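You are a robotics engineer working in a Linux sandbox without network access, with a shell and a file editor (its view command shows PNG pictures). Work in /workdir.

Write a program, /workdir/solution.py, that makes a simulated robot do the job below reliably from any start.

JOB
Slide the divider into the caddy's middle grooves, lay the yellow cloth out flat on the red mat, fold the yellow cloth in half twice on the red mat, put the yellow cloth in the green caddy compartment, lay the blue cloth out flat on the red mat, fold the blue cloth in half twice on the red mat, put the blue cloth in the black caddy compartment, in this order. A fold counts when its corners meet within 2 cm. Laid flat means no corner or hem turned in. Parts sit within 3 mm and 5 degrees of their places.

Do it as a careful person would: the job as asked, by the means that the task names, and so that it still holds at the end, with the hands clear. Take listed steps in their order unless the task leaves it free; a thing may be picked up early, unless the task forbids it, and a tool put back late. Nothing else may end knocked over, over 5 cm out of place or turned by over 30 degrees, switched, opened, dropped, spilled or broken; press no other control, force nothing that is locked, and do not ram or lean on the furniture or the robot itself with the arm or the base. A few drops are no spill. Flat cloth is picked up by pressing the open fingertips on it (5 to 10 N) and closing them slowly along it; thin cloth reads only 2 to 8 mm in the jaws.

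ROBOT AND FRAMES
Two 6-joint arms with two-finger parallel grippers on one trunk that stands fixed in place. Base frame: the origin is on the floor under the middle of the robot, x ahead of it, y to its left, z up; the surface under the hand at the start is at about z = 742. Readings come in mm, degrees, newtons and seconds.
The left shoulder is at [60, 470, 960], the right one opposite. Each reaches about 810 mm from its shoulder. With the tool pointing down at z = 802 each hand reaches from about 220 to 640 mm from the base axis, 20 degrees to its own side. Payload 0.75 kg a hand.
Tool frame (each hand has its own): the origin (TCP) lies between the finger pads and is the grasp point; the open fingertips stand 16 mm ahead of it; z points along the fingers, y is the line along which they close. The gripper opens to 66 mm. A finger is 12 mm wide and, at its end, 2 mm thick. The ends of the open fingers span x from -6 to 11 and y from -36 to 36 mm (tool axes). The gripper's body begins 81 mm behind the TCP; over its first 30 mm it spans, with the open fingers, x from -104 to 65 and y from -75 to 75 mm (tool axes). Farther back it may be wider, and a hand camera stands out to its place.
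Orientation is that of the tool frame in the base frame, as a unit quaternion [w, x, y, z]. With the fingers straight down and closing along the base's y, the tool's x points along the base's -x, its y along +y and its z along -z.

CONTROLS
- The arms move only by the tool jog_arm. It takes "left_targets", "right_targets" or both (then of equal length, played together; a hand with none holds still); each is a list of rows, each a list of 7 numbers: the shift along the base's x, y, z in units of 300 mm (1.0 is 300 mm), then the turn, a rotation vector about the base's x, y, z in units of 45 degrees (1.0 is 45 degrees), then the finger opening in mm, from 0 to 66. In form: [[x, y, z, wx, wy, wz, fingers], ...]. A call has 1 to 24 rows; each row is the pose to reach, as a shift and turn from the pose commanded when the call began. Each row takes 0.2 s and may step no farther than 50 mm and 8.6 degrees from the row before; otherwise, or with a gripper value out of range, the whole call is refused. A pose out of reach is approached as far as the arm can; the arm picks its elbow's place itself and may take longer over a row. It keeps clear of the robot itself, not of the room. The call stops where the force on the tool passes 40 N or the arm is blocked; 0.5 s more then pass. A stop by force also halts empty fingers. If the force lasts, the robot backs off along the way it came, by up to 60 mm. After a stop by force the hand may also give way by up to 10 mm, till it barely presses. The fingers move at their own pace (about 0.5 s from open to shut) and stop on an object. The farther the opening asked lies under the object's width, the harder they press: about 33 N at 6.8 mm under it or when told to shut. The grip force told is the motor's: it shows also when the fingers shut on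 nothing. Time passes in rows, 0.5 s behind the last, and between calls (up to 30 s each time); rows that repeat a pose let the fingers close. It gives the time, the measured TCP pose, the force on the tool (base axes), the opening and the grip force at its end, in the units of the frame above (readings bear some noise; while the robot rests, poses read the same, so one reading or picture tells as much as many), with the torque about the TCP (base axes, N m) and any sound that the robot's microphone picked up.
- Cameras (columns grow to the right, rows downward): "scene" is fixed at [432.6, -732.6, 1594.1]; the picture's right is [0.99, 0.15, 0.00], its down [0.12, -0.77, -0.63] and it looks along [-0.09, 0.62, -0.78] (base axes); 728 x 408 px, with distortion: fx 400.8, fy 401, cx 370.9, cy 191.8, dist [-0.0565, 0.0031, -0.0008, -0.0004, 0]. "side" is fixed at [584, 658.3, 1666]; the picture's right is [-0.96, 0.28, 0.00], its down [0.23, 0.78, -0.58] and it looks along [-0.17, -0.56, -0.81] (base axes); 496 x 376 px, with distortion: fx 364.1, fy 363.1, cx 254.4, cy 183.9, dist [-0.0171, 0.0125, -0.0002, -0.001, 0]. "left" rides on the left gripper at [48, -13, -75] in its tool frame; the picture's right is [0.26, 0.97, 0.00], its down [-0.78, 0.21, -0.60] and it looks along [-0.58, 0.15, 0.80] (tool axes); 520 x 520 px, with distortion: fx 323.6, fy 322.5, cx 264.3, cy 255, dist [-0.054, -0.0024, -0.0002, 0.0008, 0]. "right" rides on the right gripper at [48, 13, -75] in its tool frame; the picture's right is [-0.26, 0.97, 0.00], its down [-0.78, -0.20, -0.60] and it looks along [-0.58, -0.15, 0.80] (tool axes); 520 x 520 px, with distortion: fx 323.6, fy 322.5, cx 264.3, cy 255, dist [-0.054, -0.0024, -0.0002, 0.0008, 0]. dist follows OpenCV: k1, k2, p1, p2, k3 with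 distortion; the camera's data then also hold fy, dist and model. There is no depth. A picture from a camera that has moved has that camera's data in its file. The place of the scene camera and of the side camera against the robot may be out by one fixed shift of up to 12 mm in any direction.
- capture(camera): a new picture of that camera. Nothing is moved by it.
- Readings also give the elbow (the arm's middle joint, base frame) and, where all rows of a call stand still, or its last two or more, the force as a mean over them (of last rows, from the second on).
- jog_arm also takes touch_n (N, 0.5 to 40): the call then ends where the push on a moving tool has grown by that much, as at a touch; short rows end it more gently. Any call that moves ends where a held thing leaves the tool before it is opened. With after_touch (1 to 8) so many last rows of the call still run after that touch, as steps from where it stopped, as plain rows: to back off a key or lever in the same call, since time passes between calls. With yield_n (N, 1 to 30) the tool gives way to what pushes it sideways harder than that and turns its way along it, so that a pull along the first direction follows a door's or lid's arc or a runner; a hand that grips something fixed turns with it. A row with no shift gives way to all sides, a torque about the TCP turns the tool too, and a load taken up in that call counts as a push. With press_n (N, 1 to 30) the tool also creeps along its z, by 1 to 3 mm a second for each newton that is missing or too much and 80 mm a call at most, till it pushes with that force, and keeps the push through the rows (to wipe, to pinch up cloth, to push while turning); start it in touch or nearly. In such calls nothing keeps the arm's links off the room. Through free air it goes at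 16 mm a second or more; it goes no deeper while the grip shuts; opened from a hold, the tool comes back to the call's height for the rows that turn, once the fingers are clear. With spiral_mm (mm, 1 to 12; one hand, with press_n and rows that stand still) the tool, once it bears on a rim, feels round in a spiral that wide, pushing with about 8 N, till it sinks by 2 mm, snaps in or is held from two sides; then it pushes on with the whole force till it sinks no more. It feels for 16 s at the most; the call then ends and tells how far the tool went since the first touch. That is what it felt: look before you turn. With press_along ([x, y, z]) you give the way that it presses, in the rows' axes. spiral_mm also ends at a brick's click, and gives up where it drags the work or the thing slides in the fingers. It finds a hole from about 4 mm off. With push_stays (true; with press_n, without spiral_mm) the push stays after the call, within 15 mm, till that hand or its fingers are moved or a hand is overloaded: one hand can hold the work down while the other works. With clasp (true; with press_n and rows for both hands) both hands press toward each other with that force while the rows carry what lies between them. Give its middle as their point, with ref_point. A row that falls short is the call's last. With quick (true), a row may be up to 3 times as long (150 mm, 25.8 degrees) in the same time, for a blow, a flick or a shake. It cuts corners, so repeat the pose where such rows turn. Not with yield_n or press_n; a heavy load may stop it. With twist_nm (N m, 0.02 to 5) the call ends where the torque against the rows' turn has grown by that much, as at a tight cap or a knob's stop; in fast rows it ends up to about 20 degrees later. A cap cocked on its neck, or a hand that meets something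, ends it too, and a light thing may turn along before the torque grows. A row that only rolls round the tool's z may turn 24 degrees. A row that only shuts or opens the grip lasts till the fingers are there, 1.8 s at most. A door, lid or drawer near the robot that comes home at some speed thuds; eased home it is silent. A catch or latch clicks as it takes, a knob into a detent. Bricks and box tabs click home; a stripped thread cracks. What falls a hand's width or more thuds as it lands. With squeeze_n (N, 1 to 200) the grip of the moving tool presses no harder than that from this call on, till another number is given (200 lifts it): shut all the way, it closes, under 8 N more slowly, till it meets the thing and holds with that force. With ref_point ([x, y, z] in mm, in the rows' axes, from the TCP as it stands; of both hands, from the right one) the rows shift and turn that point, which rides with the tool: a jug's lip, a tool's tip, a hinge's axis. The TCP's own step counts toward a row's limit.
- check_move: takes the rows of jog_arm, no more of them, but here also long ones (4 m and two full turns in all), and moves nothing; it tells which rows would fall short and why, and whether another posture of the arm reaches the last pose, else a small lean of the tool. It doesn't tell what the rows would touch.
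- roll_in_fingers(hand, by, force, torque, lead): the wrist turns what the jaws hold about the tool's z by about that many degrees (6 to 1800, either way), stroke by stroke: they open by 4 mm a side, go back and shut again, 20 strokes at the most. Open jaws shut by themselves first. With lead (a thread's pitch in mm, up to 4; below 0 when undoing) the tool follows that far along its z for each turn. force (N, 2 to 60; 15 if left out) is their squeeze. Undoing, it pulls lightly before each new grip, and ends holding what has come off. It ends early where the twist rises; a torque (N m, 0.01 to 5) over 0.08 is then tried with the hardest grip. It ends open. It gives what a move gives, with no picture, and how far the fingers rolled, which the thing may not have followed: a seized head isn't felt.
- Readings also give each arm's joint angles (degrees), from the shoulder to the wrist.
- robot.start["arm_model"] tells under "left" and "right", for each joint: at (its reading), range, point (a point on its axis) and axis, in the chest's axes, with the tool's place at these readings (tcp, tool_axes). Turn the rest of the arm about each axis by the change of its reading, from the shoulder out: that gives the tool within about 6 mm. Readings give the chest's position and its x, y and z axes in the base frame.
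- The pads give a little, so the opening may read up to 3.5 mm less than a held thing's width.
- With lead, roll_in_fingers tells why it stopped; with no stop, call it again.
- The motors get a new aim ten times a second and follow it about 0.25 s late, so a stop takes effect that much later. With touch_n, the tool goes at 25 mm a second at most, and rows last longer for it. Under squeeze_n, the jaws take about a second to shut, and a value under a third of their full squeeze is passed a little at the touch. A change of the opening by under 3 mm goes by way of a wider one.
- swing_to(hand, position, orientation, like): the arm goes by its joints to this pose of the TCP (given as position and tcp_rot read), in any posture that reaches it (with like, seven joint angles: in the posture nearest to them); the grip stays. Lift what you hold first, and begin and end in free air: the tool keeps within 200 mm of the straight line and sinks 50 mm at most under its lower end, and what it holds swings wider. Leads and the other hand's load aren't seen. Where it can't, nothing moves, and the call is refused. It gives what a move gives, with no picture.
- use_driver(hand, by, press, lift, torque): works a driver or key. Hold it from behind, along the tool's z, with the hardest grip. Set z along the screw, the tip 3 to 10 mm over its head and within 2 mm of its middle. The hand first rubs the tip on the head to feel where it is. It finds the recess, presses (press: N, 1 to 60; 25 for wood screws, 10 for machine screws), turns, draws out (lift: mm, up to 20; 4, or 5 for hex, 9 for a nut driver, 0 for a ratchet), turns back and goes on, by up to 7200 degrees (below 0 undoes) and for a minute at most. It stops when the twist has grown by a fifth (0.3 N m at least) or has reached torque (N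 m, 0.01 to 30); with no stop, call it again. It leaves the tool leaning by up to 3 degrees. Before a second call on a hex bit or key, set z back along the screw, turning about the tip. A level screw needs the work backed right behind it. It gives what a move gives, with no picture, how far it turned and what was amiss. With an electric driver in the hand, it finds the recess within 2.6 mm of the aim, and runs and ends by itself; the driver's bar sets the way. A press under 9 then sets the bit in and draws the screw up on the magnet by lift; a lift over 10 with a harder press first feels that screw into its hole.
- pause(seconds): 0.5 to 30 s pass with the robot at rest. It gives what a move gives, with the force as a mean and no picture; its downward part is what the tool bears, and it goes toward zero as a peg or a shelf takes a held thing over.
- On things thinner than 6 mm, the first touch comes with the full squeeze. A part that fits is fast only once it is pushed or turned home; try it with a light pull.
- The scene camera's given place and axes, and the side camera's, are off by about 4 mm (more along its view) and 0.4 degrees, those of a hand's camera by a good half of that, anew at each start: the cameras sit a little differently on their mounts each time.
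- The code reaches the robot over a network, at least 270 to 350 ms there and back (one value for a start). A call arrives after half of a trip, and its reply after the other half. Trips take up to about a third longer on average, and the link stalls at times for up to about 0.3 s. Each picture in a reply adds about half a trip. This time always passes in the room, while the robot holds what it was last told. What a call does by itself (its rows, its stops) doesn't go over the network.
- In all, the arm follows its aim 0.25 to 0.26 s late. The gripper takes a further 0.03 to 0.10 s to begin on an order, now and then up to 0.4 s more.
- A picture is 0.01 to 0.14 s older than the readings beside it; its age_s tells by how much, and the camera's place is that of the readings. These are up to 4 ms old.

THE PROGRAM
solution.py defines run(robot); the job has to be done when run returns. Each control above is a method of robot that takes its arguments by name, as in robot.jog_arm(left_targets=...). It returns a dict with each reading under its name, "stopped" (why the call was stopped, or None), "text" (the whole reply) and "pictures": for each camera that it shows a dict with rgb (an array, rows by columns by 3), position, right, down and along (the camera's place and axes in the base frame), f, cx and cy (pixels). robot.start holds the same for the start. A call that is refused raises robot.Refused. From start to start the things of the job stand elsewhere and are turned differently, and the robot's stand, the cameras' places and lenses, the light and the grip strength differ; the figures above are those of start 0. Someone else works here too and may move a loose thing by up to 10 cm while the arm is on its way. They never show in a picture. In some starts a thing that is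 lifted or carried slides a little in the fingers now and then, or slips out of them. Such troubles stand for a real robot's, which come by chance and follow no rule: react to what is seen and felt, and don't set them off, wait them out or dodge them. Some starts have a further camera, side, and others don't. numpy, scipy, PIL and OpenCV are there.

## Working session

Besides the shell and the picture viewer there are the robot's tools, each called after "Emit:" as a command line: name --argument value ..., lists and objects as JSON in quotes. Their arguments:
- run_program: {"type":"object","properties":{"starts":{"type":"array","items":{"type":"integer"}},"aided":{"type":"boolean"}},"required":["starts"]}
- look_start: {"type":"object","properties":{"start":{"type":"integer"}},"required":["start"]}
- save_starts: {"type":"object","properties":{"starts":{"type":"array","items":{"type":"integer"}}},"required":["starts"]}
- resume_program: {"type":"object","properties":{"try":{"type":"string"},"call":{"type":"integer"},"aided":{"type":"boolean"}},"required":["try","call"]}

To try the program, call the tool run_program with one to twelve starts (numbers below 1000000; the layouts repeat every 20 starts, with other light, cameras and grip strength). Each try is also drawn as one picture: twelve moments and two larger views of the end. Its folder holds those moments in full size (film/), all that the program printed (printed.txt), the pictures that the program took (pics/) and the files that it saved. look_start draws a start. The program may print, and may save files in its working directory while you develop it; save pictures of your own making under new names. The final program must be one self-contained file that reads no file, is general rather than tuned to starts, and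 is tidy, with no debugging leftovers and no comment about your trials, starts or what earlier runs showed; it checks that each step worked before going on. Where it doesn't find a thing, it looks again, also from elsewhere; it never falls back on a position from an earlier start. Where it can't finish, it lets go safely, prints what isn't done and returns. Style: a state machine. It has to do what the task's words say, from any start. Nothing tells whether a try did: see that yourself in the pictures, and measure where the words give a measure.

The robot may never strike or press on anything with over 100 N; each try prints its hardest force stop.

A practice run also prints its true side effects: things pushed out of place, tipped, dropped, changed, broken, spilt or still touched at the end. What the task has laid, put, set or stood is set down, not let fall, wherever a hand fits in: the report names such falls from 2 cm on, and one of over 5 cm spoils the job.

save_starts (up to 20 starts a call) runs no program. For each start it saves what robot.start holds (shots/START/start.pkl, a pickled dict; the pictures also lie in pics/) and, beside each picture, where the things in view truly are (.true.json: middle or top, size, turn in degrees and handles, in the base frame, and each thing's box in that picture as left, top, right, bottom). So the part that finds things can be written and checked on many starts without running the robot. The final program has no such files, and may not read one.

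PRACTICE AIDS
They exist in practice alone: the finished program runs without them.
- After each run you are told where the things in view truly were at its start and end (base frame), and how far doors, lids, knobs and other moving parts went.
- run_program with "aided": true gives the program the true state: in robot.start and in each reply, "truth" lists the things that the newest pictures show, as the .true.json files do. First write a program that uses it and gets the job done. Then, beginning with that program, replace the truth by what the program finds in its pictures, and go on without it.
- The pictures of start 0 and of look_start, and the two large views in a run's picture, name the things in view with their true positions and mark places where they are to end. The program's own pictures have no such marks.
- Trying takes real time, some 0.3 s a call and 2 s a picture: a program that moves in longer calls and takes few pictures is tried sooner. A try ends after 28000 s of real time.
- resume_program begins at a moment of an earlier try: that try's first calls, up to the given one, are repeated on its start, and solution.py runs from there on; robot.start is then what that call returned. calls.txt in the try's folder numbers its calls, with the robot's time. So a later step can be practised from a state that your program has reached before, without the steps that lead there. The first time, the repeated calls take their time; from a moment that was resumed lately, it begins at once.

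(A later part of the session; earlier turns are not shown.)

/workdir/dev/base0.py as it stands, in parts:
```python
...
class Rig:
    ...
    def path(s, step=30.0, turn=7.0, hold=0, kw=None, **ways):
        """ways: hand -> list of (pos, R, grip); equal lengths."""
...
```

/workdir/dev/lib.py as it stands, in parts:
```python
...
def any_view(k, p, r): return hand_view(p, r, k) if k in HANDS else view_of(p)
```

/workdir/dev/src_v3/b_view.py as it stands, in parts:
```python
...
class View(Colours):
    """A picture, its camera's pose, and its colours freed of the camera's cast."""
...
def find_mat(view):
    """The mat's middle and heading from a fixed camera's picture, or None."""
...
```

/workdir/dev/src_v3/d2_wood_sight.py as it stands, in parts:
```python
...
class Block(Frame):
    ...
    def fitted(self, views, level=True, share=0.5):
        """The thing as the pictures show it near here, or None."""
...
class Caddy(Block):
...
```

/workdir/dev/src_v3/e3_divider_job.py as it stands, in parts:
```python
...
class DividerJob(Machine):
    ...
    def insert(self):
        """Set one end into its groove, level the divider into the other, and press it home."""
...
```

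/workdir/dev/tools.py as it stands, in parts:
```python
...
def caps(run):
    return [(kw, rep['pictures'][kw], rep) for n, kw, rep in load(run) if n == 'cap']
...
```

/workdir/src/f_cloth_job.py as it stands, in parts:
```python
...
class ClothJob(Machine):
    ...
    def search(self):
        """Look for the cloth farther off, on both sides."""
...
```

```bash
cd /workdir; cat src/b_view.py; sed -n 150,325p src/c_arm.py
```

```text
# ---------------------------------------------------------------- pictures

def disc(radius):
    return cv2.getStructuringElement(cv2.MORPH_ELLIPSE, (2 * radius + 1, 2 * radius + 1))


def morph(mask, operation, radius):
    return cv2.morphologyEx(mask.astype(np.uint8), operation, disc(radius)) > 0


def largest_part(mask):
    labels, count = ndimage.label(mask)
    return labels == 1 + np.bincount(labels.ravel())[1:].argmax() if count else mask


class Colours:
    """Log ratios of red and of blue to green, and the brightness."""

    def __init__(self, red, blue, bright):
        self.red, self.blue, self.bright = red, blue, bright

    def is_mat(self):
        return (self.red > 0.42) & (self.blue > -0.26) & (self.blue < 0.2) & (self.bright > 38)

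    def is_table(self):
        return (np.abs(self.red) < 0.16) & (np.abs(self.blue) < 0.14) & (self.bright > 72)

    def is_yellow(self):
        return (self.blue < -0.8) & (self.red < 0.55) & (self.red > 0.05) & (self.bright > 35)

    def is_blue(self):
        return (self.blue > 0.13) & (self.red < -0.08) & (self.bright > 34)

    def is_green(self):
        return (self.red < -0.17) & (self.blue < -0.1) & (self.bright > 35)

    def is_brown(self, low, high):
        """Whether the hue lies in a range, on a scale from red at 0 to yellow at 1."""
        red, blue = np.exp(self.red), np.exp(self.blue)
        hue = (1 - blue) / np.maximum(red - blue, 1e-3)
        return (hue > low) & (hue < high) & (self.red - self.blue > 0.3) & (self.bright > 30)


class View(Colours):
    """A picture, its camera's pose, and its colours freed of the camera's cast."""

    MAT_TINT = np.array([0.70, -0.04])

    def __init__(self, picture, cast=None):
        self.rgb = np.asarray(picture["rgb"]).astype(np.float32)
        self.height, self.width = self.rgb.shape[:2]
        self.position = np.array(picture["position"], float)
        axes = np.array([picture["right"], picture["down"], picture["along"]], float)
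        self.axes = Rotation.from_matrix(axes).as_matrix()
        self.focal = np.array([picture["f"], picture.get("fy", picture["f"])], float)
        self.centre = np.array([picture["cx"], picture["cy"]], float)
        self.dist = np.array(picture.get("dist", np.zeros(5)), float)
        smooth = cv2.GaussianBlur(self.rgb, (0, 0), 0.8) + 2.0
        tint = np.log(smooth[..., [0, 2]] / smooth[..., [1]])
        mat = (tint[..., 0] > 0.48) & (np.abs(tint[..., 1] + 0.12) < 0.22) & (smooth[..., 0] > 60)
        self.cast = np.median(tint[mat], axis=0) - self.MAT_TINT if cast is None and mat.sum() > 3000 else cast
        tint -= (0.03, -0.08) if self.cast is None else self.cast
        super().__init__(tint[..., 0], tint[..., 1], smooth.max(axis=2))
        self.clear = np.pad(np.ones((self.height - 6, self.width - 6), np.uint8), 3)

    def project(self, points):
        local = (np.atleast_2d(points) - self.position) @ self.axes.T
        depth = np.maximum(local[:, 2], 1.0)
        x, y = local[:, 0] / depth, local[:, 1] / depth
        k1, k2, p1, p2, k3 = self.dist
        r2 = np.minimum(x * x + y * y, 3.0)
        radial = 1 + r2 * (k1 + r2 * (k2 + r2 * k3))
        u = x * radial + 2 * p1 * x * y + p2 * (r2 + 2 * x * x)
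        v = y * radial + p1 * (r2 + 2 * y * y) + 2 * p2 * x * y
        pixels = np.c_[u, v] * self.focal + self.centre
        pixels[(local[:, 2] < 1.0) | (r2 >= 3.0)] = -1e4
        return pixels

    def local_rays(self, pixels):
        matrix = np.array([[self.focal[0], 0, self.centre[0]], [0, self.focal[1], self.centre[1]], [0, 0, 1]])
        flat = cv2.undistortPoints(np.asarray(pixels, float).reshape(-1, 1, 2), matrix, self.dist).reshape(-1, 2)
        return np.c_[flat, np.ones(len(flat))]

    def on_plane(self, pixels, z):
        rays = self.local_rays(pixels) @ self.axes
        reach = (z - self.position[2]) / np.minimum(rays[:, 2], -1e-3)
        return self.position[:2] + rays[:, :2] * reach[:, None]

    def inside(self, pixels, margin=0):
        return ((pixels >= margin) & (pixels <= [self.width - 1 - margin, self.height - 1 - margin])).all(axis=-1)

    def sample(self, image, pixels):
        pixels = np.asarray(pixels, float)
        return ndimage.map_coordinates(image, [pixels[..., 1], pixels[..., 0]], order=1, mode="nearest")

    def correct(self, shift, turned, pivot):
        """Move the camera with a rigid motion about a pivot."""
        self.position = pivot + shift + turned @ (self.position - pivot)
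        self.axes = self.axes @ turned.T

    def colours_at(self, points):
        """The colours seen at a grid of points, black where the picture does not show them."""
        pixels = self.project(points.reshape(-1, 3)).astype(np.float32).reshape(*points.shape[:2], 2)
        return Colours(*(cv2.remap(layer.astype(np.float32), pixels, None, cv2.INTER_LINEAR)
                         for layer in (self.red, self.blue, self.bright * self.clear)))

    def blank_out(self, points):
        """Disregard the part of the picture that a convex body with these corners covers."""
        local = (points - self.position) @ self.axes.T
        pixels = local[:, :2] / np.maximum(local[:, 2:], 3) * self.focal + self.centre
        cv2.fillConvexPoly(self.clear, cv2.convexHull(np.clip(pixels, -3000, 3000).astype(np.int32)), 0)

    def edge_offsets(self, pixels, outward):
        """How far outward from these pixels, to a fraction, one colour gives way to another."""
        steps = np.arange(-3.5, 3.6, 0.5)
        line = pixels[:, None] + steps[None, :, None] * outward[:, None]
        colours = np.stack([self.sample(self.rgb[..., k], line) for k in range(3)], axis=-1)
        inner = colours[:, :2].mean(axis=1, keepdims=True)
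        change = colours[:, -2:].mean(axis=1, keepdims=True) - inner
        share = ((colours - inner) * change).sum(axis=-1) / np.maximum((change ** 2).sum(axis=-1), 100)
        return steps[-1] + 0.25 - 0.5 * np.clip(share, 0, 1).sum(axis=1)

    def sharpness_at(self, points):
        """Pixels to the square millimetre of a level surface."""
        way = points - self.position
        distance = np.linalg.norm(way, axis=-1)
        return (self.focal[0] / distance) ** 2 * np.abs(way[..., 2]) / distance


def mat_border(view):
    """Pixels, to a fraction, where the mat ends and the bare table begins."""
    mask = cv2.morphologyEx(view.is_mat().astype(np.uint8), cv2.MORPH_OPEN, np.ones((3, 3), np.uint8))
    outlines, _ = cv2.findContours(mask, cv2.RETR_LIST, cv2.CHAIN_APPROX_NONE)
    outlines = [o[::2, 0] for o in outlines if len(o) > 40]
    if not outlines:
        return np.zeros((0, 2))
    pixels = np.vstack(outlines).astype(float)
    pixels = pixels[view.inside(pixels, 7)]
    soft = cv2.GaussianBlur(mask.astype(np.float32), (0, 0), 2.5)
    outward = -np.c_[view.sample(cv2.Sobel(soft, cv2.CV_32F, 1, 0), pixels),
                     view.sample(cv2.Sobel(soft, cv2.CV_32F, 0, 1), pixels)]
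    outward /= np.linalg.norm(outward, axis=1, keepdims=True) + 1e-9
    table = view.is_table().astype(np.float32)
    keep = (view.sample(table, pixels + 4 * outward) > 0.9) & (view.sample(table, pixels + 6 * outward) > 0.9)
    pixels, outward = pixels[keep], outward[keep]
    steps = np.arange(-3.5, 4.6, 0.5)
    green = view.sample(view.rgb[..., 1], pixels[:, None] + steps[None, :, None] * outward[:, None])
    inner, outer = green[:, :2].mean(axis=1, keepdims=True), green[:, -2:].mean(axis=1, keepdims=True)
    share = np.clip((green - inner) / np.maximum(outer - inner, 10), 0, 1)
    offset = steps[-1] + 0.25 - 0.5 * share.sum(axis=1)
    return pixels + offset[:, None] * outward


def mat_misfit(mat, position, rays):
    """Angles in degrees by which rays miss the nearest edge of the mat, and the edges' numbers."""
    camera = mat.local(position)
    misses, gaps = [], []
    for axis, sign in ((0, 1), (0, -1), (1, 1), (1, -1)):
        z = TABLE_Z if sign * camera[axis] > MAT_HALF[axis] else MAT_Z
        point = at(mat.origin + sign * MAT_HALF[axis] * mat.axes[axis], z)
        normal = unit(np.cross(at(mat.axes[1 - axis], 0), point - position))
        spot = mat.local(position + rays * ((z - position[2]) / np.minimum(rays[:, 2], -1e-3))[:, None])
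        misses.append(np.degrees(rays @ normal))
        gaps.append(np.hypot(spot[:, axis] - sign * MAT_HALF[axis],
                             np.maximum(np.abs(spot[:, 1 - axis]) - MAT_HALF[1 - axis], 0)))
    edge = np.argmin(gaps, axis=0)
    return np.array(misses)[edge, np.arange(len(rays))], edge


def fit_to_mat(view, mat, pivot, shift_sd, turn_sd):
    """The rigid motion that lays a camera's sight of the mat's edges onto the mat, with its covariance."""
    pixels = mat_border(view)
    if len(pixels) < 25:
        return None
    rays = view.local_rays(pixels) @ view.axes
    rays /= np.linalg.norm(rays, axis=1, keepdims=True)
    prior = 1 / np.r_[np.broadcast_to(shift_sd, 3), np.broadcast_to(turn_sd, 3)]

    def misses(x):
        turned = turn(x[3:])
        return mat_misfit(mat, pivot + x[:3] + turned @ (view.position - pivot), rays @ turned.T)[0]

    x = np.zeros(6)
    for scale in (4.0, 2.0, 1.0, 0.5, 0.25, 0.15, 0.15):
        miss = misses(x)
        weight = 1 / (1 + (miss / scale) ** 2) / max(scale, 0.3)
        slope = np.column_stack([(misses(x + 1e-3 * step) - miss) / 1e-3 for step in np.eye(6)])
        slope[np.abs(slope).max(axis=1) > 5] = 0
        slope *= weight[:, None]
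        information = slope.T @ slope + np.diag(prior ** 2)
        x -= np.linalg.solve(information, slope.T @ (miss * weight) + prior ** 2 * x)
    if np.mean(np.abs(misses(x)) < 0.3) < 0.5:
        return None
    return x, np.linalg.inv(information)


def find_mat(view):
    """The mat's middle and heading from a fixed camera's picture, or None."""
    labels, count = ndimage.label(ndimage.binary_opening(view.is_mat(), iterations=2))
    rows, columns = np.nonzero(labels)
    if len(rows) < 500:
        return None
    spots = view.on_plane(np.c_[columns, rows], MAT_Z)
    within_reach = (np.abs(spots - [450, 0]) < [400, 450]).all(axis=1)
    if within_reach.sum() < 500:
        return None
    largest = np.bincount(labels[rows, columns][within_reach]).argmax()
    spots = spots[labels[rows, columns] == largest]
    rays = view.local_rays(mat_border(view)) @ view.axes
    rays /= np.linalg.norm(rays, axis=1, keepdims=True)
    box = cv2.minAreaRect(spots.astype(np.float32))
    x = np.array([*box[0], wrap(box[2], 90)])
    for scale in (1.5, 0.4):
        x = optimize.least_squares(lambda x: mat_misfit(Frame(x[:2], x[2]), view.position, rays)[0], x,
                                   loss="cauchy", f_scale=scale, x_scale=[3, 3, 1]).x
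    mat = Frame(x[:2], x[2])
    miss, edge = mat_misfit(mat, view.position, rays)
    seen = np.bincount(edge[np.abs(miss) < 0.4], minlength=4) >= 8
    return mat if seen.sum() >= 3 else None
        return terms

    def _moved(self, pose, sign):
        error = sign * self.error_terms(pose) @ self.errors
        return Pose.of(pose.position + error[:3], turn(error[3:]) @ pose.matrix, pose.yaw).but(grip=pose.grip)

    def true_of(self, read):
        return self._moved(read, 1)

    def read_of(self, true):
        return self._moved(true, -1)

    def learn(self, view, read, mat):
        fit = fit_to_mat(view, mat, read.position, 20.0, 6.0)
        if fit is None:
            return False
        terms = self.error_terms(read, view.position)
        noise = 0.2 * fit[1] + self.SLACK
        surprise = fit[0] - terms @ self.errors
        spread = noise + terms @ np.linalg.solve(self.information, terms.T)
        if surprise @ np.linalg.solve(spread, surprise) > 60:
            return False
        self.information += terms.T @ np.linalg.solve(noise, terms)
        self.evidence += terms.T @ np.linalg.solve(noise, fit[0])
        self.errors = np.linalg.solve(self.information, self.evidence)
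        return True

    def place_camera(self, view, read):
        error = self.error_terms(read, view.position) @ self.errors
        view.correct(error[:3], turn(error[3:]), read.position)


class Rig:
    """The robot: moves given as true poses, and pictures with true camera poses."""

    def __init__(self, robot):
        self.robot = robot
        self.reading = robot.start
        self.arms = {hand: Arm(hand, robot.start) for hand in HANDS}
        self.fixed = {name: None for name in ("scene", "side") if name in robot.start["pictures"]}
        self.casts = {}

    def read(self, hand):
        w, x, y, z = self.reading[hand + "_tcp_rot"]
        position = np.array(self.reading[hand + "_position"], float)
        pose = Pose.of(position, Rotation.from_quat([x, y, z, w]).as_matrix(), self.arms[hand].radial(position))
        return pose.but(grip=self.arms[hand].grip)

    def pose(self, hand):
        return self.arms[hand].true_of(self.read(hand))

    def opening(self, hand):
        return float(self.reading[hand + "_opening"])

    def clearance(self, poses):
        """The gap between the two grippers and forearms; a hand with no pose given stays as it is."""
        (left, left_radii), (right, right_radii) = (self.arms[hand].bulk(poses.get(hand) or self.pose(hand))
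                                                    for hand in HANDS)
        return float((np.linalg.norm(left[:, None] - right, axis=2) - left_radii[:, None] - right_radii).min())

    def park(self, hand):
        """Take a hand up and out to its own side."""
        now = self.pose(hand)
        parked = Pose([350, SIDE[hand] * 400, 1050], -SIDE[hand] * 45)
        return self.move({hand: [now.but(by=UP * max(0, 900 - now.position[2])), parked]})

    def untangle(self, hand):
        """Swing an arm whose wrist has flipped over back to its usual posture."""
        joints = self.reading[hand + "_joint angles"]
        if abs(joints[4]) < 100 and joints[5] > -5:
            return
        self.move({hand: self.pose(hand).but(by=80 * UP)})
        x, y, z, w = Rotation.from_matrix(tool(-SIDE[hand] * 45)).as_quat()
        self.reading = self.robot.swing_to(hand=hand, position=[380.0, SIDE[hand] * 300, 1020.0],
                                           orientation=[w, x, y, z], like=[28, 0, 0, 100, 0, 80, -17])

    def picture(self, camera):
        view = View(self.robot.capture(camera=camera)["pictures"][camera], self.casts.get(camera))
        self.casts[camera] = view.cast
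        return view

    def look(self, camera, learn_from=None):
        view = self.picture(camera)
        if camera in HANDS:
            if learn_from is not None:
                self.arms[camera].learn(view, self.read(camera), learn_from)
            self.arms[camera].place_camera(view, self.read(camera))
            pose = self.pose(camera)
            for part in FINGER_PARTS + [0, self.opening(camera) / 2, 0]:
                for side in (1, -1):
                    view.blank_out(pose.position + part * [1, side, 1] @ pose.matrix.T)
        elif self.fixed[camera] is not None:
            view.correct(self.fixed[camera][:3], turn(self.fixed[camera][3:]), view.position)
        return view

    def calibrate(self, mat):
        """Learn from the mat's edges where the hands and all the cameras truly are."""
        for x, y, z, yaw, lean in ((-150, 170, 900, -35, 0), (-40, 200, 880, -70, 24), (170, 210, 900, -135, 0),
                                   (50, 220, 960, -105, 0), (-110, 200, 1064, -62, 0)):
            self.move({hand: self.arms[hand].leaning(at(mat.world([x, y * side]), z), yaw * side, least=lean, grip=OPEN)
                       for hand, side in SIDE.items()})
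            for hand in HANDS:
                self.look(hand, mat)
        for camera in self.fixed:
            view = self.picture(camera)
            fit = fit_to_mat(view, mat, view.position, 12.0, 0.5)
            self.fixed[camera] = fit and fit[0]

    def jog(self, rows, **options):
        """Play rows of poses as they are to be read, as shifts from the present readings."""
        targets = {}
        for hand, poses in rows.items():
            now = self.read(hand)
            targets[hand + "_targets"] = [
                [*map(float, (pose.position - now.position) / 300),
                 *map(float, turn_vector(pose.matrix @ now.matrix.T) / 45), float(np.clip(pose.grip, 0, OPEN))]
                for pose in poses]
            self.arms[hand].grip = poses[-1].grip
        self.reading = self.robot.jog_arm(**targets, **options)
        return self.reading["stopped"]

    def rows_along(self, ways, step):
        """Rows that take the hands together through their true poses, leaning where the reach asks for it."""
        rows = [{hand: self.read(hand) for hand in ways}]
        for k in range(max(map(len, ways.values()))):
            goals = {}
            for hand, way in ways.items():
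                goal = self.arms[hand].read_of(way[min(k, len(way) - 1)])
                radial = self.arms[hand].radial(goal.position)
                goals[hand] = goal.but(yaw=radial + wrap(goal.yaw - radial),
                                       grip=rows[-1][hand].grip if goal.grip is None else goal.grip)
            for row in steps_between(rows[-1], goals, step, 7.0):
                row = {hand: self.arms[hand].within_reach(pose) for hand, pose in row.items()}
                rows += steps_between(rows[-1], row, 48.0, 8.0)
        return rows[1:]

    def move(self, ways, step=44.0, rest=0, **options):
        """Take the hands through their true poses. Gives why they stopped short, or None."""
        rows = self.rows_along({hand: way if isinstance(way, list) else [way] for hand, way in ways.items()}, step)
        gap = min(self.clearance({hand: self.arms[hand].true_of(pose) for hand, pose in row.items()}) for row in rows)
        idle = [hand for hand in HANDS if hand not in ways and self.arms[hand].grip > 0]
        if idle and gap < min(40, self.clearance({}) - 3):
            self.park(idle[0])
        elif gap < min(-12, self.clearance({}) - 3):
            return "the other arm is in the way"
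        rows += rows[-1:] * rest
        for _ in range(len(rows) // 20 + 4):
            now = {hand: self.read(hand) for hand in ways}
            now = {hand: pose.but(yaw=rows[0][hand].yaw + wrap(pose.yaw - rows[0][hand].yaw))
                   for hand, pose in now.items()}
            rows = steps_between(now, rows[0], 49.0, 8.2) + rows[1:]
            stopped = self.jog({hand: [row[hand] for row in rows[:24]] for hand in ways}, **options)
            cut = re.search(r"in row (\d+).*left the tool|out of reach.*?row (\d+)", self.reading["text"])
            if stopped and "left the tool" not in stopped:
                return stopped
            if cut and stopped and any(rows[0][hand].grip == rows[-1][hand].grip == 0 and not self.holds(hand)
                                       for hand in ways):
                return stopped
            rows = rows[int(cut.group(1) or cut.group(2)) if cut else 24:]
            if not rows:
                return None
        return "out of reach"

    def holds(self, hand):
        return self.arms[hand].grip == 0 and self.opening(hand) > 0.6 and self.squeeze(hand) > 1.0

    def squeeze(self, hand):
        return float(self.reading[hand + "_gripper_force"])


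def steps_between(starts, goals, step, twist):
    """Even steps of the hands from one set of poses to another."""
    count = max(1, *(math.ceil(max(length(goals[hand].position - start.position) / step,
                                   math.hypot(goals[hand].yaw - start.yaw, length(goals[hand].lean - start.lean)) / twist))
                     for hand, start in starts.items()))
    return [{hand: start.blend(goals[hand], k / count) for hand, start in starts.items()} for k in range(1, count + 1)]
```

```bash
cd /workdir; ls runs/021_start127/ runs/021_start127/pics | head -30; grep -h calibrated runs/021_start1*/trace.txt | cut -c1-30
```

```text
runs/021_start127/:
calls.txt
cp_start.pkl
film
film.png
log.pkl
pics
printed.txt
solution.py
trace.txt

runs/021_start127/pics:
000_left.json
000_left.png
000_right.json
000_right.png
000_scene.json
000_scene.png
000_side.json
000_side.png
001_scene.json
001_scene.png
002_side.json
002_side.png
004_left.json
004_left.png
005_right.json
005_right.png
008_left.json
008_left.png
calibrated [453.2  69.3] [-0. 
calibrated [387.1  -3.2] [ -0.
calibrated [406.2  -2.4] [-0.2
calibrated [394.9   9.8] [-1.2
calibrated [434.6  50.2] [  0.
calibrated [405.2   7.2] [ 0.4
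calibrated [403.3  16.9] [-0.7
calibrated [389.1  23.8] [-1.7
calibrated [397.1  -9. ] [  0.
calibrated [390.2  -4.2] [ -0.
calibrated [401.1  -3.9] [-1.1
calibrated [439.8  53.3] [ -0.
```

```bash
cd /workdir; cat src/d2_wood_sight.py; sed -n 1,75p src/e3_divider_job.py; cd dev; rm -f ../pics/o.png; python3 show.py 021 "[127]" "find1,find2" 4 400
```

```text
# ---------------------------------------------------------------- the caddy and the divider as seen

class Block(Frame):
    """A wooden thing with an oblong top, placed by fitting its edges to pictures.

    Its x runs along its length. Rise and slope tell how far its top is off its usual height.
    """

    HALF = TOP = HUES = None
    LOW = np.array([130.0, -700.0])
    CELL, CELLS = 3.0, (210, 300)

    def __init__(self, numbers):
        super().__init__(numbers[:2], numbers[2])
        self.numbers = np.array(numbers, float)
        self.rise, self.slope = numbers[3:]

    def points(self, local):
        return super().points(local) + UP * (self.rise + local[:, :1] * math.tan(math.radians(self.slope)))

    def edges(self, camera):
        """Pieces of the outline as a camera at that place sees it: two ends and the way outward."""
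        for axis in (0, 1):
            for sign in (1, -1):
                if sign * camera[axis] < self.HALF[axis] + 4:
                    outward, along = sign * np.eye(2)[axis], np.eye(2)[1 - axis] * (self.HALF - 1.5)
                    yield at(outward * self.HALF - along, self.TOP), at(outward * self.HALF + along, self.TOP), outward

    @classmethod
    def search(cls, views):
        """The place where the shape of the top best matches the colour seen at its height."""
        cells = np.stack(np.meshgrid(*map(np.arange, cls.CELLS), indexing="ij"), axis=-1)
        points = np.concatenate([cls.LOW + cls.CELL * cells, np.full((*cls.CELLS, 1), cls.TOP)], axis=-1)
        seen = [view.colours_at(points) for view in views]
        share = sum(one.is_brown(*cls.HUES) for one in seen) / np.maximum(sum(one.bright > 0 for one in seen), 1)
        reach = np.arange(-85, 86) * cls.CELL
        offsets = np.stack(np.meshgrid(reach, reach, indexing="ij"), axis=-1)
        matches = []
        for yaw in np.arange(-90, 90, 3.0):
            depth = (cls.HALF - np.abs(Frame((0, 0), yaw).local(offsets))).min(axis=-1)
            rim, around = (depth > -0.5) & (depth < 7), (depth < -2) & (depth > -12)
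            match = cv2.filter2D(share ** 2, -1, rim / rim.sum() - 0.5 * around / around.sum())
            matches.append((match.max(), *(cls.LOW + cls.CELL * cells.reshape(-1, 2)[match.argmax()]), yaw))
        return cls([*max(matches)[1:], 0, 0])

    def marks(self, view, member, reach):
        """Points of the outline, where the picture shows them, and the way outward in the picture."""
        pieces = [(np.linspace(start, end, max(3, int(length(end - start) / 5))), unit(end - start), outward)
                  for start, end, outward in self.edges(self.local(view.position))]
        local = np.vstack([spots for spots, _, _ in pieces])
        pixels = view.project(self.points(local))
        along, aside = (view.project(self.points(np.vstack(moved))) - pixels for moved in zip(*(
            (spots + way, spots + at(outward, 0)) for spots, way, outward in pieces)))
        outward = along[:, ::-1] * [1, -1] / (np.linalg.norm(along, axis=1, keepdims=True) + 1e-9)
        outward *= np.sign((outward * aside).sum(axis=1, keepdims=True))
        steps = np.arange(-reach - 4, reach + 5)
        line = pixels[:, None] + steps[None, :, None] * outward[:, None]
        fall = ndimage.correlate1d(view.sample(member, line), [1, 1, 1, 0, -1, -1, -1], axis=1) / 3
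        fall *= ndimage.minimum_filter1d(view.sample(view.clear, line), 9, axis=1)
        best = np.argmax((fall - 0.3 * np.abs(steps) / reach)[:, 4:-4], axis=1) + 4
        rows = np.arange(len(line))
        found, shown = fall[rows, best] > 0.6, view.sample(view.clear, pixels) > 0
        edge = line[rows, best]
        edge += view.edge_offsets(edge, outward)[:, None] * outward
        return local[found], edge[found], outward[found], int(shown.sum())

    def fitted(self, views, level=True, share=0.5):
        """The thing as the pictures show it near here, or None."""
        members = [view.is_brown(*self.HUES).astype(np.float32) for view in views]
        block, prior = self, 1 / np.array([50, 50, 20, *((0.05, 0.01) if level else (20, 10))])
        for reach in (18, 10, 5, 3, 3):
            marks = [block.marks(view, member, reach) for view, member in zip(views, members)]

            def misses(numbers):
                return np.concatenate([((view.project(type(self)(numbers).points(local)) - edge) * outward).sum(axis=1)
                                       for view, (local, edge, outward, _) in zip(views, marks)])

            if len(misses(block.numbers)) < 20:
                return None
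            block = type(self)(optimize.least_squares(
                lambda x: np.r_[misses(x), (x - self.numbers) * prior], block.numbers,
                loss="cauchy", f_scale=reach / 4).x)
        good = np.abs(misses(block.numbers)) < 1.2
        return block if good.sum() > share * sum(mark[3] for mark in marks) else None

    @classmethod
    def find(cls, views, near=None):
        return near and near.fitted(views) or cls.search(views).fitted(views)


class Caddy(Block):
    HALF, TOP, HUES = np.array([212.0, 107.0]), 782.0, (0.43, 0.66)
    FLOOR, WALL, STRIP, COMPARTMENT = 747.0, 6.0, 12.0, 108.0

    def edges(self, camera):
        yield from super().edges(camera)
        inner = self.HALF[1] - self.WALL
        for side in (1, -1):
            yield at((side * self.STRIP, -80), self.FLOOR), at((side * self.STRIP, 80), self.FLOOR), (side, 0)
            if side * camera[1] > inner:
                for end in (1, -1):
                    yield at((end * 30, side * inner), self.TOP), at((end * 190, side * inner), self.TOP), (0, -side)

    def greenness(self, views, side):
        spots = np.stack(np.meshgrid(side * np.arange(20, 200, 3), np.arange(-92, 92, 3), self.FLOOR), axis=-1)
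        points = self.points(spots.reshape(-1, 3)).reshape(*spots.shape[:2], 3)
        return sum(view.colours_at(points).is_green().sum() for view in views)


class Divider(Block):
    HALF, TOP, HUES = np.array([99.5, 3.0]), 795.0, (0.2, 0.44)
    HEIGHT, TOP_WIDTH = 50.0, 4.85

    @classmethod
    def in_fingers(cls, view, pose):
        """How high a held divider's top stands above the TCP, by its width in the hand's picture, or None."""
        spots = np.stack(np.broadcast_arrays(np.arange(18.0, 46, 0.5)[:, None], np.arange(-14, 13, 0.2), -10), axis=-1)
        line = view.project(pose.position + spots.reshape(-1, 3) @ pose.matrix.T).reshape(*spots.shape[:2], 2)
        brown = view.sample(view.is_brown(*cls.HUES).astype(np.float32), line)
        step = np.repeat([-1, 0, 1], [6, 1, 6]) / 6
        first = ndimage.correlate1d(brown, step, axis=1).argmax(axis=1)
        beyond = np.arange(line.shape[1]) - first[:, None]
        darkening = -ndimage.correlate1d(view.sample(view.bright, line), step, axis=1)
        second = np.argmax(darkening * (beyond > 14) * (beyond < 46), axis=1)
        across = unit(line[0, -1] - line[0, 0]) * np.ones((len(line), 1))
        sides = []
        for place in (first, second):
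            edge = line[np.arange(len(line)), place]
            ray = view.local_rays(edge + view.edge_offsets(edge, across)[:, None] * across) @ view.axes @ pose.matrix
            sides.append(ray[:, 1] / ray[:, 2])
        heights = (pose.position - view.position) @ pose.matrix[:, 2] - cls.TOP_WIDTH / np.maximum(sides[1] - sides[0], 0.01)
        height = float(np.median(heights))
        return height if np.mean(np.abs(heights - height) < 4) > 0.55 and -16 < height < 26 else None


# ---------------------------------------------------------------- the work on the divider

def see_caddy(rig, mat, near=None, attempt=0):
    """Look over the caddy's side of the table. Gives the caddy, or None, and the pictures."""
    middle = (near.origin if near else mat.world([0, -400])) + 50 * min(attempt, 1) * toward(120 * attempt)
    views = []
    for offset, z, yaw, lean in (((-65, 95), 1080, 0, -18), ((0, -15), 1060, 90, -15)):
        rig.untangle("right")
        rig.move({"right": Pose(at(middle + offset, z), yaw, lean * toward(yaw))})
        views.append(rig.look("right", mat))
    return Caddy.find(views, near), views


class DividerJob(Machine):
    FIRST = "find"
    LIMITS = dict(find=8, grasp=6, carry=8, insert=6, reseat=5, check=6)
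    SEAT = Divider.TOP - Divider.HEIGHT
    DEPTH = 17.0

    def __init__(self, rig, mat):
        self.rig, self.mat, self.arm = rig, mat, rig.arms["right"]
        self.caddy = self.divider = self.green_side = None
        self.off_middle, self.depth, self.pitch = 0.0, self.DEPTH, 0.0

    def survey(self, rough):
        """Place the divider from two views across it. Gives the views."""
        yaw = 45 + wrap(rough.yaw + 45, 180)
        views = []
        for tilt in (14, 38):
            self.rig.move({"right": self.arm.aiming(at(rough.origin, rough.TOP), yaw, tilt, 260)})
            views.append(self.rig.look("right", self.mat))
        level = Divider.search(views[:1]).fitted(views[:1], share=0.3)
        self.divider = level and level.fitted(views, level=False, share=0.75)
        return views

    def is_in_place(self):
        divider, caddy = self.divider, self.caddy
        return (length(divider.origin - caddy.origin) < 5 and abs(divider.rise) < 5
                and abs(wrap(divider.yaw - caddy.yaw - 90, 180)) < 2.5 and abs(divider.slope) < 2.5)

    def holding(self, gap, height, tilt):
        """The pose that has the divider's lower end so far from its groove's back and above the seat."""
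        yaw = 90 + wrap(self.caddy.yaw, 180)
        along = toward(yaw)
        corner = at(self.caddy.origin - along * (Caddy.HALF[1] - Caddy.WALL - gap), self.SEAT + height)
        lever = at(along * (Divider.HALF[0] + self.off_middle), Divider.HEIGHT - self.depth)
        return Pose(corner + turn(tilt * at(-left_of(along), 0)) @ lever, yaw, (self.pitch + tilt) * along, 0)

    def shut(self):
        """Gives whether the fingers, told to shut, hold the divider."""
        self.rig.jog({"right": [self.rig.read("right").but(grip=0)] * 3}, squeeze_n=40)
        return self.rig.holds("right") and 2 < self.rig.opening("right") < 9

    def still_held(self):
        return self.rig.holds("right") and self.rig.opening("right") > 2 or self.shut()

    def look_at_grip(self):
        """Note how far the divider has slid in the fingers. Gives the view."""
        view = self.rig.look("right")
        depth = Divider.in_fingers(view, self.rig.pose("right"))
        if depth is not None and depth < self.depth - 4:
            self.depth = depth
        return view

    def lift(self, height):
        """Go straight up, making up for the arm's lag as it turns from sinking to rising."""
        now = self.rig.pose("right")
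        lag = 7 * toward(self.arm.radial(now.position))
        return self.rig.move({"right": [now.but(by=at(lag, 12)), now.but(by=at(lag, height + 8))]}, step=16)

    def open_and_rise(self):
        now = self.rig.pose("right")
        self.rig.move({"right": [now.but(grip=36)] * 2})
```

View /workdir/pics/o.png

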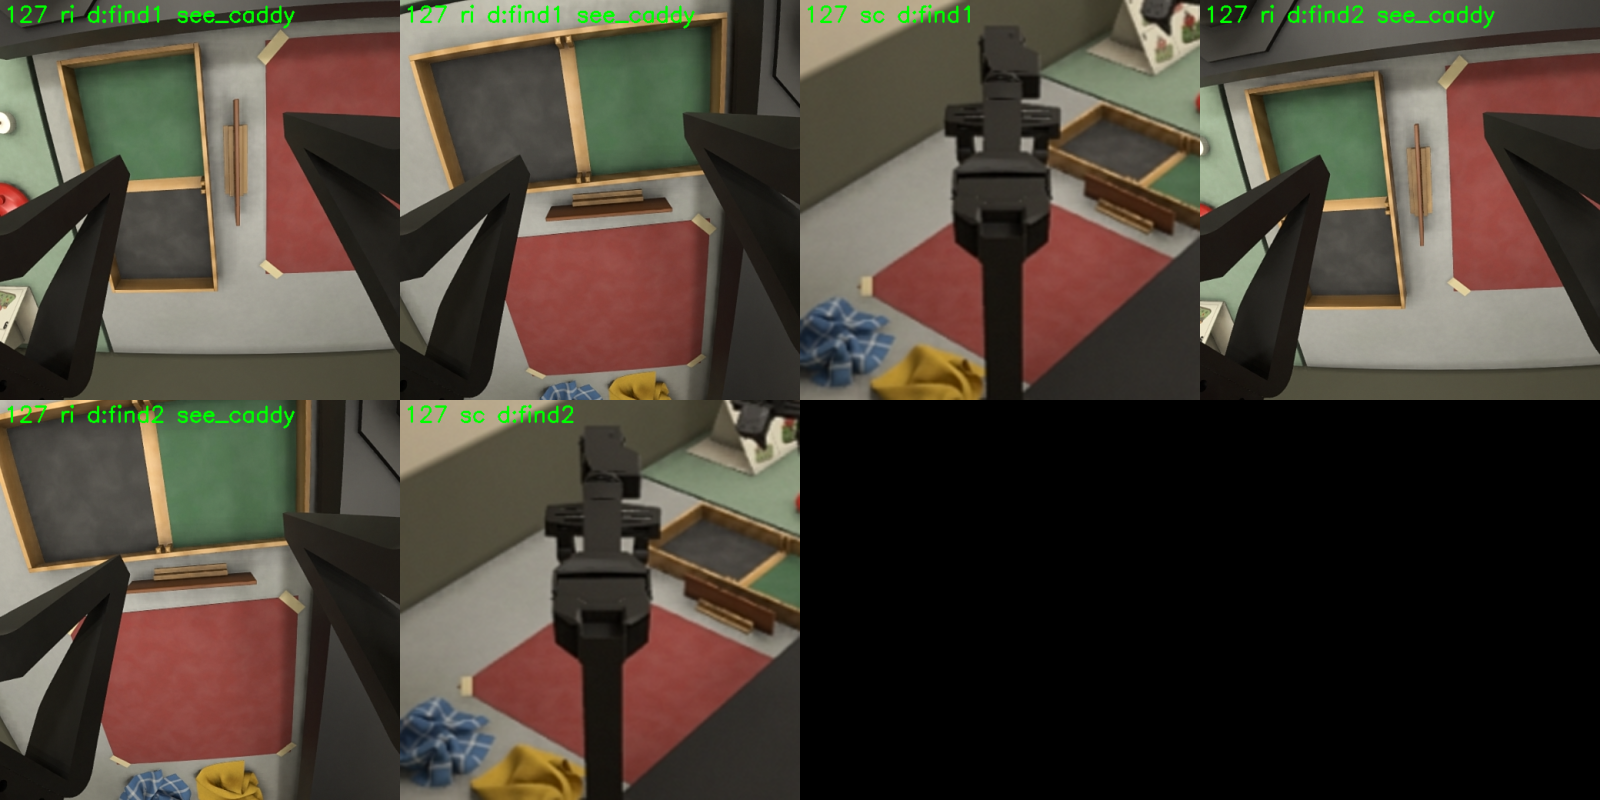

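```bash
cd /workdir; sed -n 75,186p src/e3_divider_job.py; cat > dev/t1.py <<'E'
import sys; sys.path.insert(0,'/workdir/dev')
from lib import *
import re
for k in (127,126,120):
    run='/workdir/runs/021_start%d'%k
    for st in ('find1 ','find2 '):
        vs=[any_view(c,p,r) for c,p,r in caps(run) if st in r['tag'] and 'see_caddy' in r['tag']]
        if not vs: continue
        s=Caddy.search(vs); print(k,st,s.numbers,[v.cast for v in vs], [v.position for v in vs])
        for sh in (0.5,0.4,0.3,0.2):
            f=s.fitted(vs,share=sh); print('  ',sh,f and f.numbers)
        for v in vs:
            f=s.fitted([v],share=0.3); print('   single',f and f.numbers)
E
cd dev; python3 t1.py
```

```text
        self.rig.move({"right": [now.but(grip=36)] * 2})
        self.lift(70)

    def settle(self, pose, step):
        """Go to a pose, and again until the arm's lag across the divider is made up. Gives whether it went well."""
        for _ in range(4):
            if self.rig.move({"right": pose}, step=step) or not self.still_held():
                return False
            if abs((self.rig.pose("right").tip - pose.tip) @ pose.matrix[:, 1]) < 1.4:
                break
        return True

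    def press_down(self):
        self.rig.jog({"right": [self.rig.read("right")] * 10}, press_n=7, press_along=[0, 0, -1])

    # -- states

    def find(self):
        self.rig.move({"right": self.rig.pose("right").but(grip=OPEN)})
        caddy, views = see_caddy(self.rig, self.mat, self.caddy, self.visits["find"] - 1)
        rough = Divider.search(views + [self.rig.look("scene")])
        if caddy is None or rough.origin[0] < 230:
            return "find"
        self.caddy, self.green_side = caddy, max((1, -1), key=lambda side: caddy.greenness(views, side))
        self.survey(rough)
        if self.divider is None or self.divider.rise < -15:
            return "find"
        return "done" if self.is_in_place() else "grasp"

    def grasp(self):
        rig, divider = self.rig, self.divider
        yaw = 45 + wrap(divider.yaw - 45, 180)
        slope = divider.slope * (toward(yaw) @ divider.axes[0]) * (abs(divider.slope) > 2)
        top = divider.TOP + divider.rise * (abs(divider.rise) > 2.5)
        pose = Pose(at(divider.origin, top), yaw, slope * toward(yaw), 36)
        pose = pose.but(by=self.DEPTH * pose.matrix[:, 2])
        if rig.move({"right": pose.but(by=95 * UP, grip=OPEN)}):
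            return "find"
        again = divider.fitted([rig.look("right")])
        if again is None or length(again.origin - divider.origin) > 7:
            return "find"
        if any(rig.move({"right": pose.but(by=height * UP)}, step=25) for height in (42, 14, 5, 0)) or not self.shut():
            self.open_and_rise()
            return "find"
        now = rig.pose("right")
        self.off_middle = (now.position - pose.position)[:2] @ toward(yaw)
        self.depth = self.DEPTH + pose.position[2] - now.position[2]
        self.pitch = (now.lean - pose.lean) @ toward(yaw)
        return "carry"

    def carry(self):
        """Take the divider over the caddy, and look there where the caddy now stands."""
        rig = self.rig
        self.lift(62)
        if not self.still_held():
            return "find"
        rig.move({"right": self.holding(-80, 72, 0)}, step=30)
        if not self.still_held():
            return "find"
        view, now = self.look_at_grip(), rig.pose("right")
        view.blank_out(now.position + np.array([(x, y, z) for x in (-100, 50) for y in (-5, 5)
                                                for z in (-self.DEPTH, 55 - self.depth)]) @ now.matrix.T)
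        again = self.caddy.fitted([view])
        if again is None or length(again.origin - self.caddy.origin) > 5:
            self.caddy = see_caddy(rig, self.mat, self.caddy)[0] or self.caddy
        rig.move({"right": [self.holding(12, 84, 3), self.holding(9, 66, 7)]}, step=30)
        return "insert" if self.still_held() else "find"

    def insert(self):
        """Set one end into its groove, level the divider into the other, and press it home."""
        rig = self.rig
        self.look_at_grip()
        for gap, height in ((6, 56), (4.5, 48)):
            rig.move({"right": self.holding(gap, height, 7)}, step=12)
        if (self.settle(self.holding(4.5, 42, 7), 12) and not rig.move({"right": self.holding(4, 27, 7)}, step=6)
                and not rig.move({"right": self.holding(1, 27, 4.5)}, step=4) and self.settle(self.holding(0.5, 26, 4.5), 4)
                and not rig.move({"right": [self.holding(0.5, 23, 2), self.holding(1, 8, 0)]}, step=4)):
            self.press_down()
        if not self.still_held():
            return "find"
        self.look_at_grip()
        if rig.pose("right").position[2] + self.depth > Divider.TOP + 8:
            return "reseat"
        self.open_and_rise()
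        return "check"

    def reseat(self):
        """Stand the divider on the mat, which levels it, and take a full grip of it again."""
        rig = self.rig
        self.lift(50)
        now = rig.pose("right")
        pose = Pose(at(self.mat.world([-70, -90]), MAT_Z + Divider.HEIGHT - self.DEPTH), now.yaw, grip=0)
        rig.move({"right": [pose.but(by=(now.position - pose.position) * UP), pose.but(by=45 * UP)]}, step=30)
        rig.move({"right": pose.but(by=(self.DEPTH - self.depth) * UP)}, step=10)
        if not self.still_held():
            return "find"
        self.press_down()
        before = rig.pose("right")
        pose = pose.but(position=at(before.position, pose.position[2]), grip=12)
        rig.move({"right": [before.but(grip=12), pose]}, step=6)
        rig.move({"right": pose})
        if not self.shut():
            return "find"
        now = rig.pose("right")
        self.off_middle += (now.position - before.position)[:2] @ toward(now.yaw)
        self.depth, self.pitch = MAT_Z + Divider.HEIGHT - now.position[2], now.lean @ toward(now.yaw)
        return "carry"

    def check(self):
        views = self.survey(Divider([*self.caddy.origin, self.caddy.yaw + 90, 0, 0]))
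        self.caddy = self.caddy.fitted(views) or self.caddy
        return "done" if self.divider and self.is_in_place() else "find"
127 find1  [ 340. -424.   -9.    0.    0.] [array([-0.  , -0.07]), array([-0.  , -0.07])] [array([ 239.28, -256.65, 1168.51]), array([ 310.72, -409.33, 1143.91])]
   0.5 None
   0.4 None
   0.3 [ 335.33 -422.53   -8.69    1.75   -0.  ]
   0.2 [ 335.33 -422.53   -8.69    1.75   -0.  ]
   single [ 335.36 -422.74   -8.7     0.01   -0.  ]
   single [ 331.76 -399.6    -9.29   -0.01    0.  ]
127 find2  [ 337. -415.   -6.    0.    0.] [array([-0.  , -0.07]), array([-0.  , -0.07])] [array([ 215.34, -220.21, 1165.83]), array([ 288.64, -360.39, 1142.56])]
   0.5 None
   0.4 None
   0.3 None
   0.2 [ 332.95 -416.06   -5.55    8.79   -2.46]
   single [ 330.73 -427.57   -8.59    2.37   -0.  ]
   single [ 326.83 -405.39   -8.45    4.28    0.  ]
126 find1  [ 409. -388.    0.    0.    0.] [array([ 0.  , -0.07]), array([ 0.  , -0.07])] [array([ 311.13, -273.81, 1169.47]), array([ 395.28, -420.05, 1145.78])]
   0.5 [ 408.96 -388.52    0.12   -1.02   -0.  ]
   0.4 [ 408.96 -388.52    0.12   -1.02   -0.  ]
   0.3 [ 408.96 -388.52    0.12   -1.02   -0.  ]
   0.2 [ 408.96 -388.52    0.12   -1.02   -0.  ]
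   single [ 409.22 -389.64    0.01   -1.7     0.  ]
   single [ 408.32 -388.19    0.04   -0.01   -0.  ]
120 find1  [ 457. -337.    0.    0.    0.] [array([-0.03, -0.07]), array([-0.03, -0.07])] [array([ 356.78, -222.05, 1172.  ]), array([ 444.28, -373.7 , 1140.  ])]
   0.5 [ 457.75 -335.99    0.04   -0.81   -0.  ]
   0.4 [ 457.75 -335.99    0.04   -0.81   -0.  ]
   0.3 [ 457.75 -335.99    0.04   -0.81   -0.  ]
   0.2 [ 457.75 -335.99    0.04   -0.81   -0.  ]
   single [ 457.39 -337.14   -0.06   -2.25   -0.  ]
   single [ 457.79 -335.74   -0.01   -0.81   -0.  ]
```

```bash
cd /workdir; sed -n 60,150p src/c_arm.py; cat > dev/t1.py <<'E'
import sys; sys.path.insert(0,'/workdir/dev')
from lib import *
import re
for k in range(120,132):
    run='/workdir/runs/021_start%d'%k
    out=[]
    for c,p,r in caps(run)[:2]:
        if c in ('scene','side'):
            m=find_mat(View(p)); out.append((c, m and (m.origin.round(1).tolist(), round(float(m.yaw),2))))
    print(k,out)
E
cd dev; python3 t1.py
```

```text
    def __init__(self, hand, start):
        model = start["arm_model"][hand]
        points = np.array(model["point"], float)
        self.hand = hand
        self.shoulder = points[1] + start["chest position"]
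        self.upper = length(points[3] - points[1])
        self.fore = length(points[5] - points[3])
        self.wrist_to_tcp = length(np.array(model["tcp"]) - points[5])
        self.grip = OPEN
        self.information = np.diag(self.PRIOR ** -2.0)
        self.evidence = np.zeros(len(self.PRIOR))
        self.errors = np.zeros(len(self.PRIOR))

    def radial(self, position):
        return heading(np.asarray(position)[:2] - self.shoulder[:2])

    def within_turn(self, position, yaw):
        """The heading nearest to this one that the wrist reaches there without going round."""
        radial = self.radial(position)
        return float(np.clip(yaw, radial - 165, radial + 165))

    def elbow_for(self, wrists):
        """Where the elbow stands, upward, for wrists at these places."""
        way = wrists - self.shoulder
        flat = np.linalg.norm(way[..., :2], axis=-1, keepdims=True)
        span = np.clip(np.linalg.norm(way, axis=-1, keepdims=True), 50, self.upper + self.fore - 1)
        rise = (np.arctan2(way[..., 2:], flat)
                + np.arccos((self.upper ** 2 + span ** 2 - self.fore ** 2) / (2 * self.upper * span)))
        return self.shoulder + self.upper * (np.cos(rise) * way * [1, 1, 0] / flat + np.sin(rise) * UP)

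    def bulk(self, pose):
        """Middles and radii of balls that fill the gripper and the forearm."""
        matrix = pose.matrix
        wrist = pose.position - self.wrist_to_tcp * matrix[:, 2]
        forearm = np.linspace(wrist, self.elbow_for(wrist), 7)
        return np.vstack([pose.position + self.BALLS[:, :3] @ matrix.T, forearm]), np.r_[self.BALLS[:, 3], [48] * 7]

    def joint_axes(self, pose):
        fingers = pose.matrix[:, 2]
        wrist = pose.position - self.wrist_to_tcp * fingers
        elbow = self.elbow_for(wrist)
        across = unit(np.cross(UP, wrist - self.shoulder))
        forearm = unit(wrist - elbow)
        return [(UP, self.shoulder), (across, self.shoulder), (across, elbow),
                (forearm, wrist), (unit(np.cross(forearm, fingers)), wrist), (fingers, wrist)]

    def least_lean(self, read, way, most):
        """How much farther a pose has to lean that way for the arm to reach it, or None."""
        extra = np.arange(0, most, 1.0)
        leans = np.radians(read.lean + extra[:, None] * way)
        sizes = np.linalg.norm(leans, axis=1, keepdims=True) + 1e-9
        fingers = np.c_[leans / sizes * np.sin(sizes), -np.cos(sizes)]
        wrists = read.tip - (self.wrist_to_tcp + FINGERTIP[2]) * fingers
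        elbows = self.elbow_for(wrists)
        forearms = (wrists - elbows) / self.fore
        across = np.cross(UP, unit(read.tip - self.shoulder))
        fits = ((np.linalg.norm(wrists - self.shoulder, axis=1) < self.SPAN)
                & (elbows[:, 2] > self.shoulder[2] + 0.22 * self.upper)
                & (np.cross(forearms, fingers) @ across > 0.17) & ((forearms * fingers).sum(axis=1) > -0.5))
        return float(extra[fits.argmax()]) if fits.any() else None

    def within_reach(self, read):
        out = toward(self.radial(read.tip))
        extra = self.least_lean(read, out, 95)
        return read.but(lean=read.lean + extra * out).with_tip_at(read.tip) if extra else read

    def leaning(self, tip, yaw, level=False, least=0.0, grip=None):
        """The most upright pose with the fingertips there, or None; if level, both are at one height."""
        out = toward(self.radial(tip))
        way = toward(yaw) * np.sign(toward(yaw) @ out + 1e-9) if level else out
        pose = Pose(tip, yaw, least * way, grip).with_tip_at(tip)
        extra = self.least_lean(self.read_of(pose), way, 38 - least if level else 95)
        return None if extra is None else pose.but(lean=(least + extra + min(extra, 2)) * way).with_tip_at(tip)

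    def aiming(self, target, yaw, tilt, distance):
        """A pose whose camera has a point clear of the fingers, on a line of sight so far off the vertical."""
        pose = Pose(target, yaw, (tilt - 13) * toward(yaw), OPEN)
        sight = at(math.sin(math.radians(tilt)) * toward(yaw), -math.cos(math.radians(tilt)))
        return pose.but(by=-distance * sight - pose.matrix @ [48, 0, -75])

    def error_terms(self, pose, camera=None):
        """How each of the model's numbers shifts and turns the tool, or else its camera, about the TCP."""
        terms = np.zeros((6, len(self.PRIOR)))
        for k, (axis, point) in enumerate(self.joint_axes(pose)):
            terms[:, k] = np.r_[np.radians(np.cross(axis, pose.position - point)), axis]
        terms[:3, 6:9] = np.eye(3)
        if camera is not None:
            terms[:3, 9:12] = pose.matrix
            for k, axis in enumerate(pose.matrix.T):
                terms[:, 12 + k] = np.r_[np.radians(np.cross(axis, pose.position - camera)), axis]
        return terms
120 [('scene', ([451.8, 78.7], -0.17)), ('side', ([454.6, 59.9], 0.09))]
121 [('scene', ([381.2, -2.6], 0.14)), ('side', ([393.1, -3.7], 0.14))]
122 [('scene', ([409.3, -5.1], 0.1)), ('side', ([403.1, 0.2], -0.05))]
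123 [('scene', ([393.0, 12.8], -0.1)), ('side', ([396.7, 6.7], 0.16))]
124 [('scene', ([434.7, 50.0], -0.27)), ('side', ([434.4, 50.4], 0.0))]
125 [('scene', ([399.1, 9.4], 0.22)), ('side', ([411.3, 4.9], -0.01))]
126 [('scene', ([411.5, 20.1], 0.05)), ('side', ([395.2, 13.6], 0.09))]
127 [('scene', ([389.1, 23.8], -9.25)), ('side', None)]
128 [('scene', ([388.1, -12.1], 0.4)), ('side', ([406.2, -5.9], -0.21))]
129 [('scene', ([389.0, -6.2], 0.54)), ('side', ([391.4, -2.2], -0.08))]
130 [('scene', ([401.1, -3.9], -0.13)), ('side', None)]
131 [('scene', ([435.2, 58.1], 0.31)), ('side', ([444.5, 48.6], 0.2))]
```

```bash
cd /workdir/dev; cat charts.py | head -50; rm -f ../pics/o.png; python3 charts.py 021 "[120,121,129]" "take_tail" 7 0.38
```

```text
import sys; sys.path.insert(0,'/workdir/dev')
from lib import *
import re
def pinches(run, state):
    """fingertip pairs where the hands came down in that state"""
    out=[]; lines=[l for l in open(run+'/trace.txt') if (' '+state+' ') in l and 'pinch' in l]
    for l in lines[1:2]:
        for m in re.finditer(r'\| (\w) tip\[([^\]]*)\] aim\S*.*? yaw(-?\d+).*? o([\d.]+)', l):
            tip=np.array(m.group(2).split(),float)[:2]; d=toward(float(m.group(3))+90)*float(m.group(4))/2
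            out+= [tip+d, tip-d]
    ops=re.findall(r' o([\d.]+) g(\d+)', lines[-1]) if lines else []
    return out, ' '.join('%s/%s'%o for o in ops)
def chart_img(run, state, crop=(60,560,0,500), scale=0.62, sub='see', marks_from=None):
    vs=[view_of(p) for k,p,r in caps(run) if r['tag'].startswith(state+' ') and re.search(sub, r['tag'])]
    if not vs: return None
    ch=Chart(mat_of(run),'yellow' if state[0]=='y' else 'blue',vs); marks,ops=pinches(run,marks_from or state)
    im=draw_chart(ch,vs,1.0,marks)
    im=im[crop[0]:crop[1], im.shape[1]-crop[3]:im.shape[1]-crop[2]].copy()
    cv2.putText(im,'%s %s %d %s'%(run.split('start')[-1],state[2:].replace('take_','')[:4]+state[-1],ch.area//1000,ops),(5,26),0,0.9,(255,255,255),2)
    return cv2.resize(im,None,fx=scale,fy=scale,interpolation=cv2.INTER_AREA)
def states(run): return [l.split()[1] for l in open(run+'/trace.txt') if l.startswith('==')]
if __name__=='__main__':
    ims=[]
    for k in eval(sys.argv[2]):
        run='/workdir/runs/%s_start%d'%(sys.argv[1],k)
        for st in states(run):
            if any(re.search(t,st) for t in sys.argv[3].split(',')):
                im=chart_img(run,st,scale=float(sys.argv[5]) if len(sys.argv)>5 else 0.62)
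                if im is not None: ims.append(im)
    grid(ims,int(sys.argv[4]),'/workdir/pics/o.png')
```

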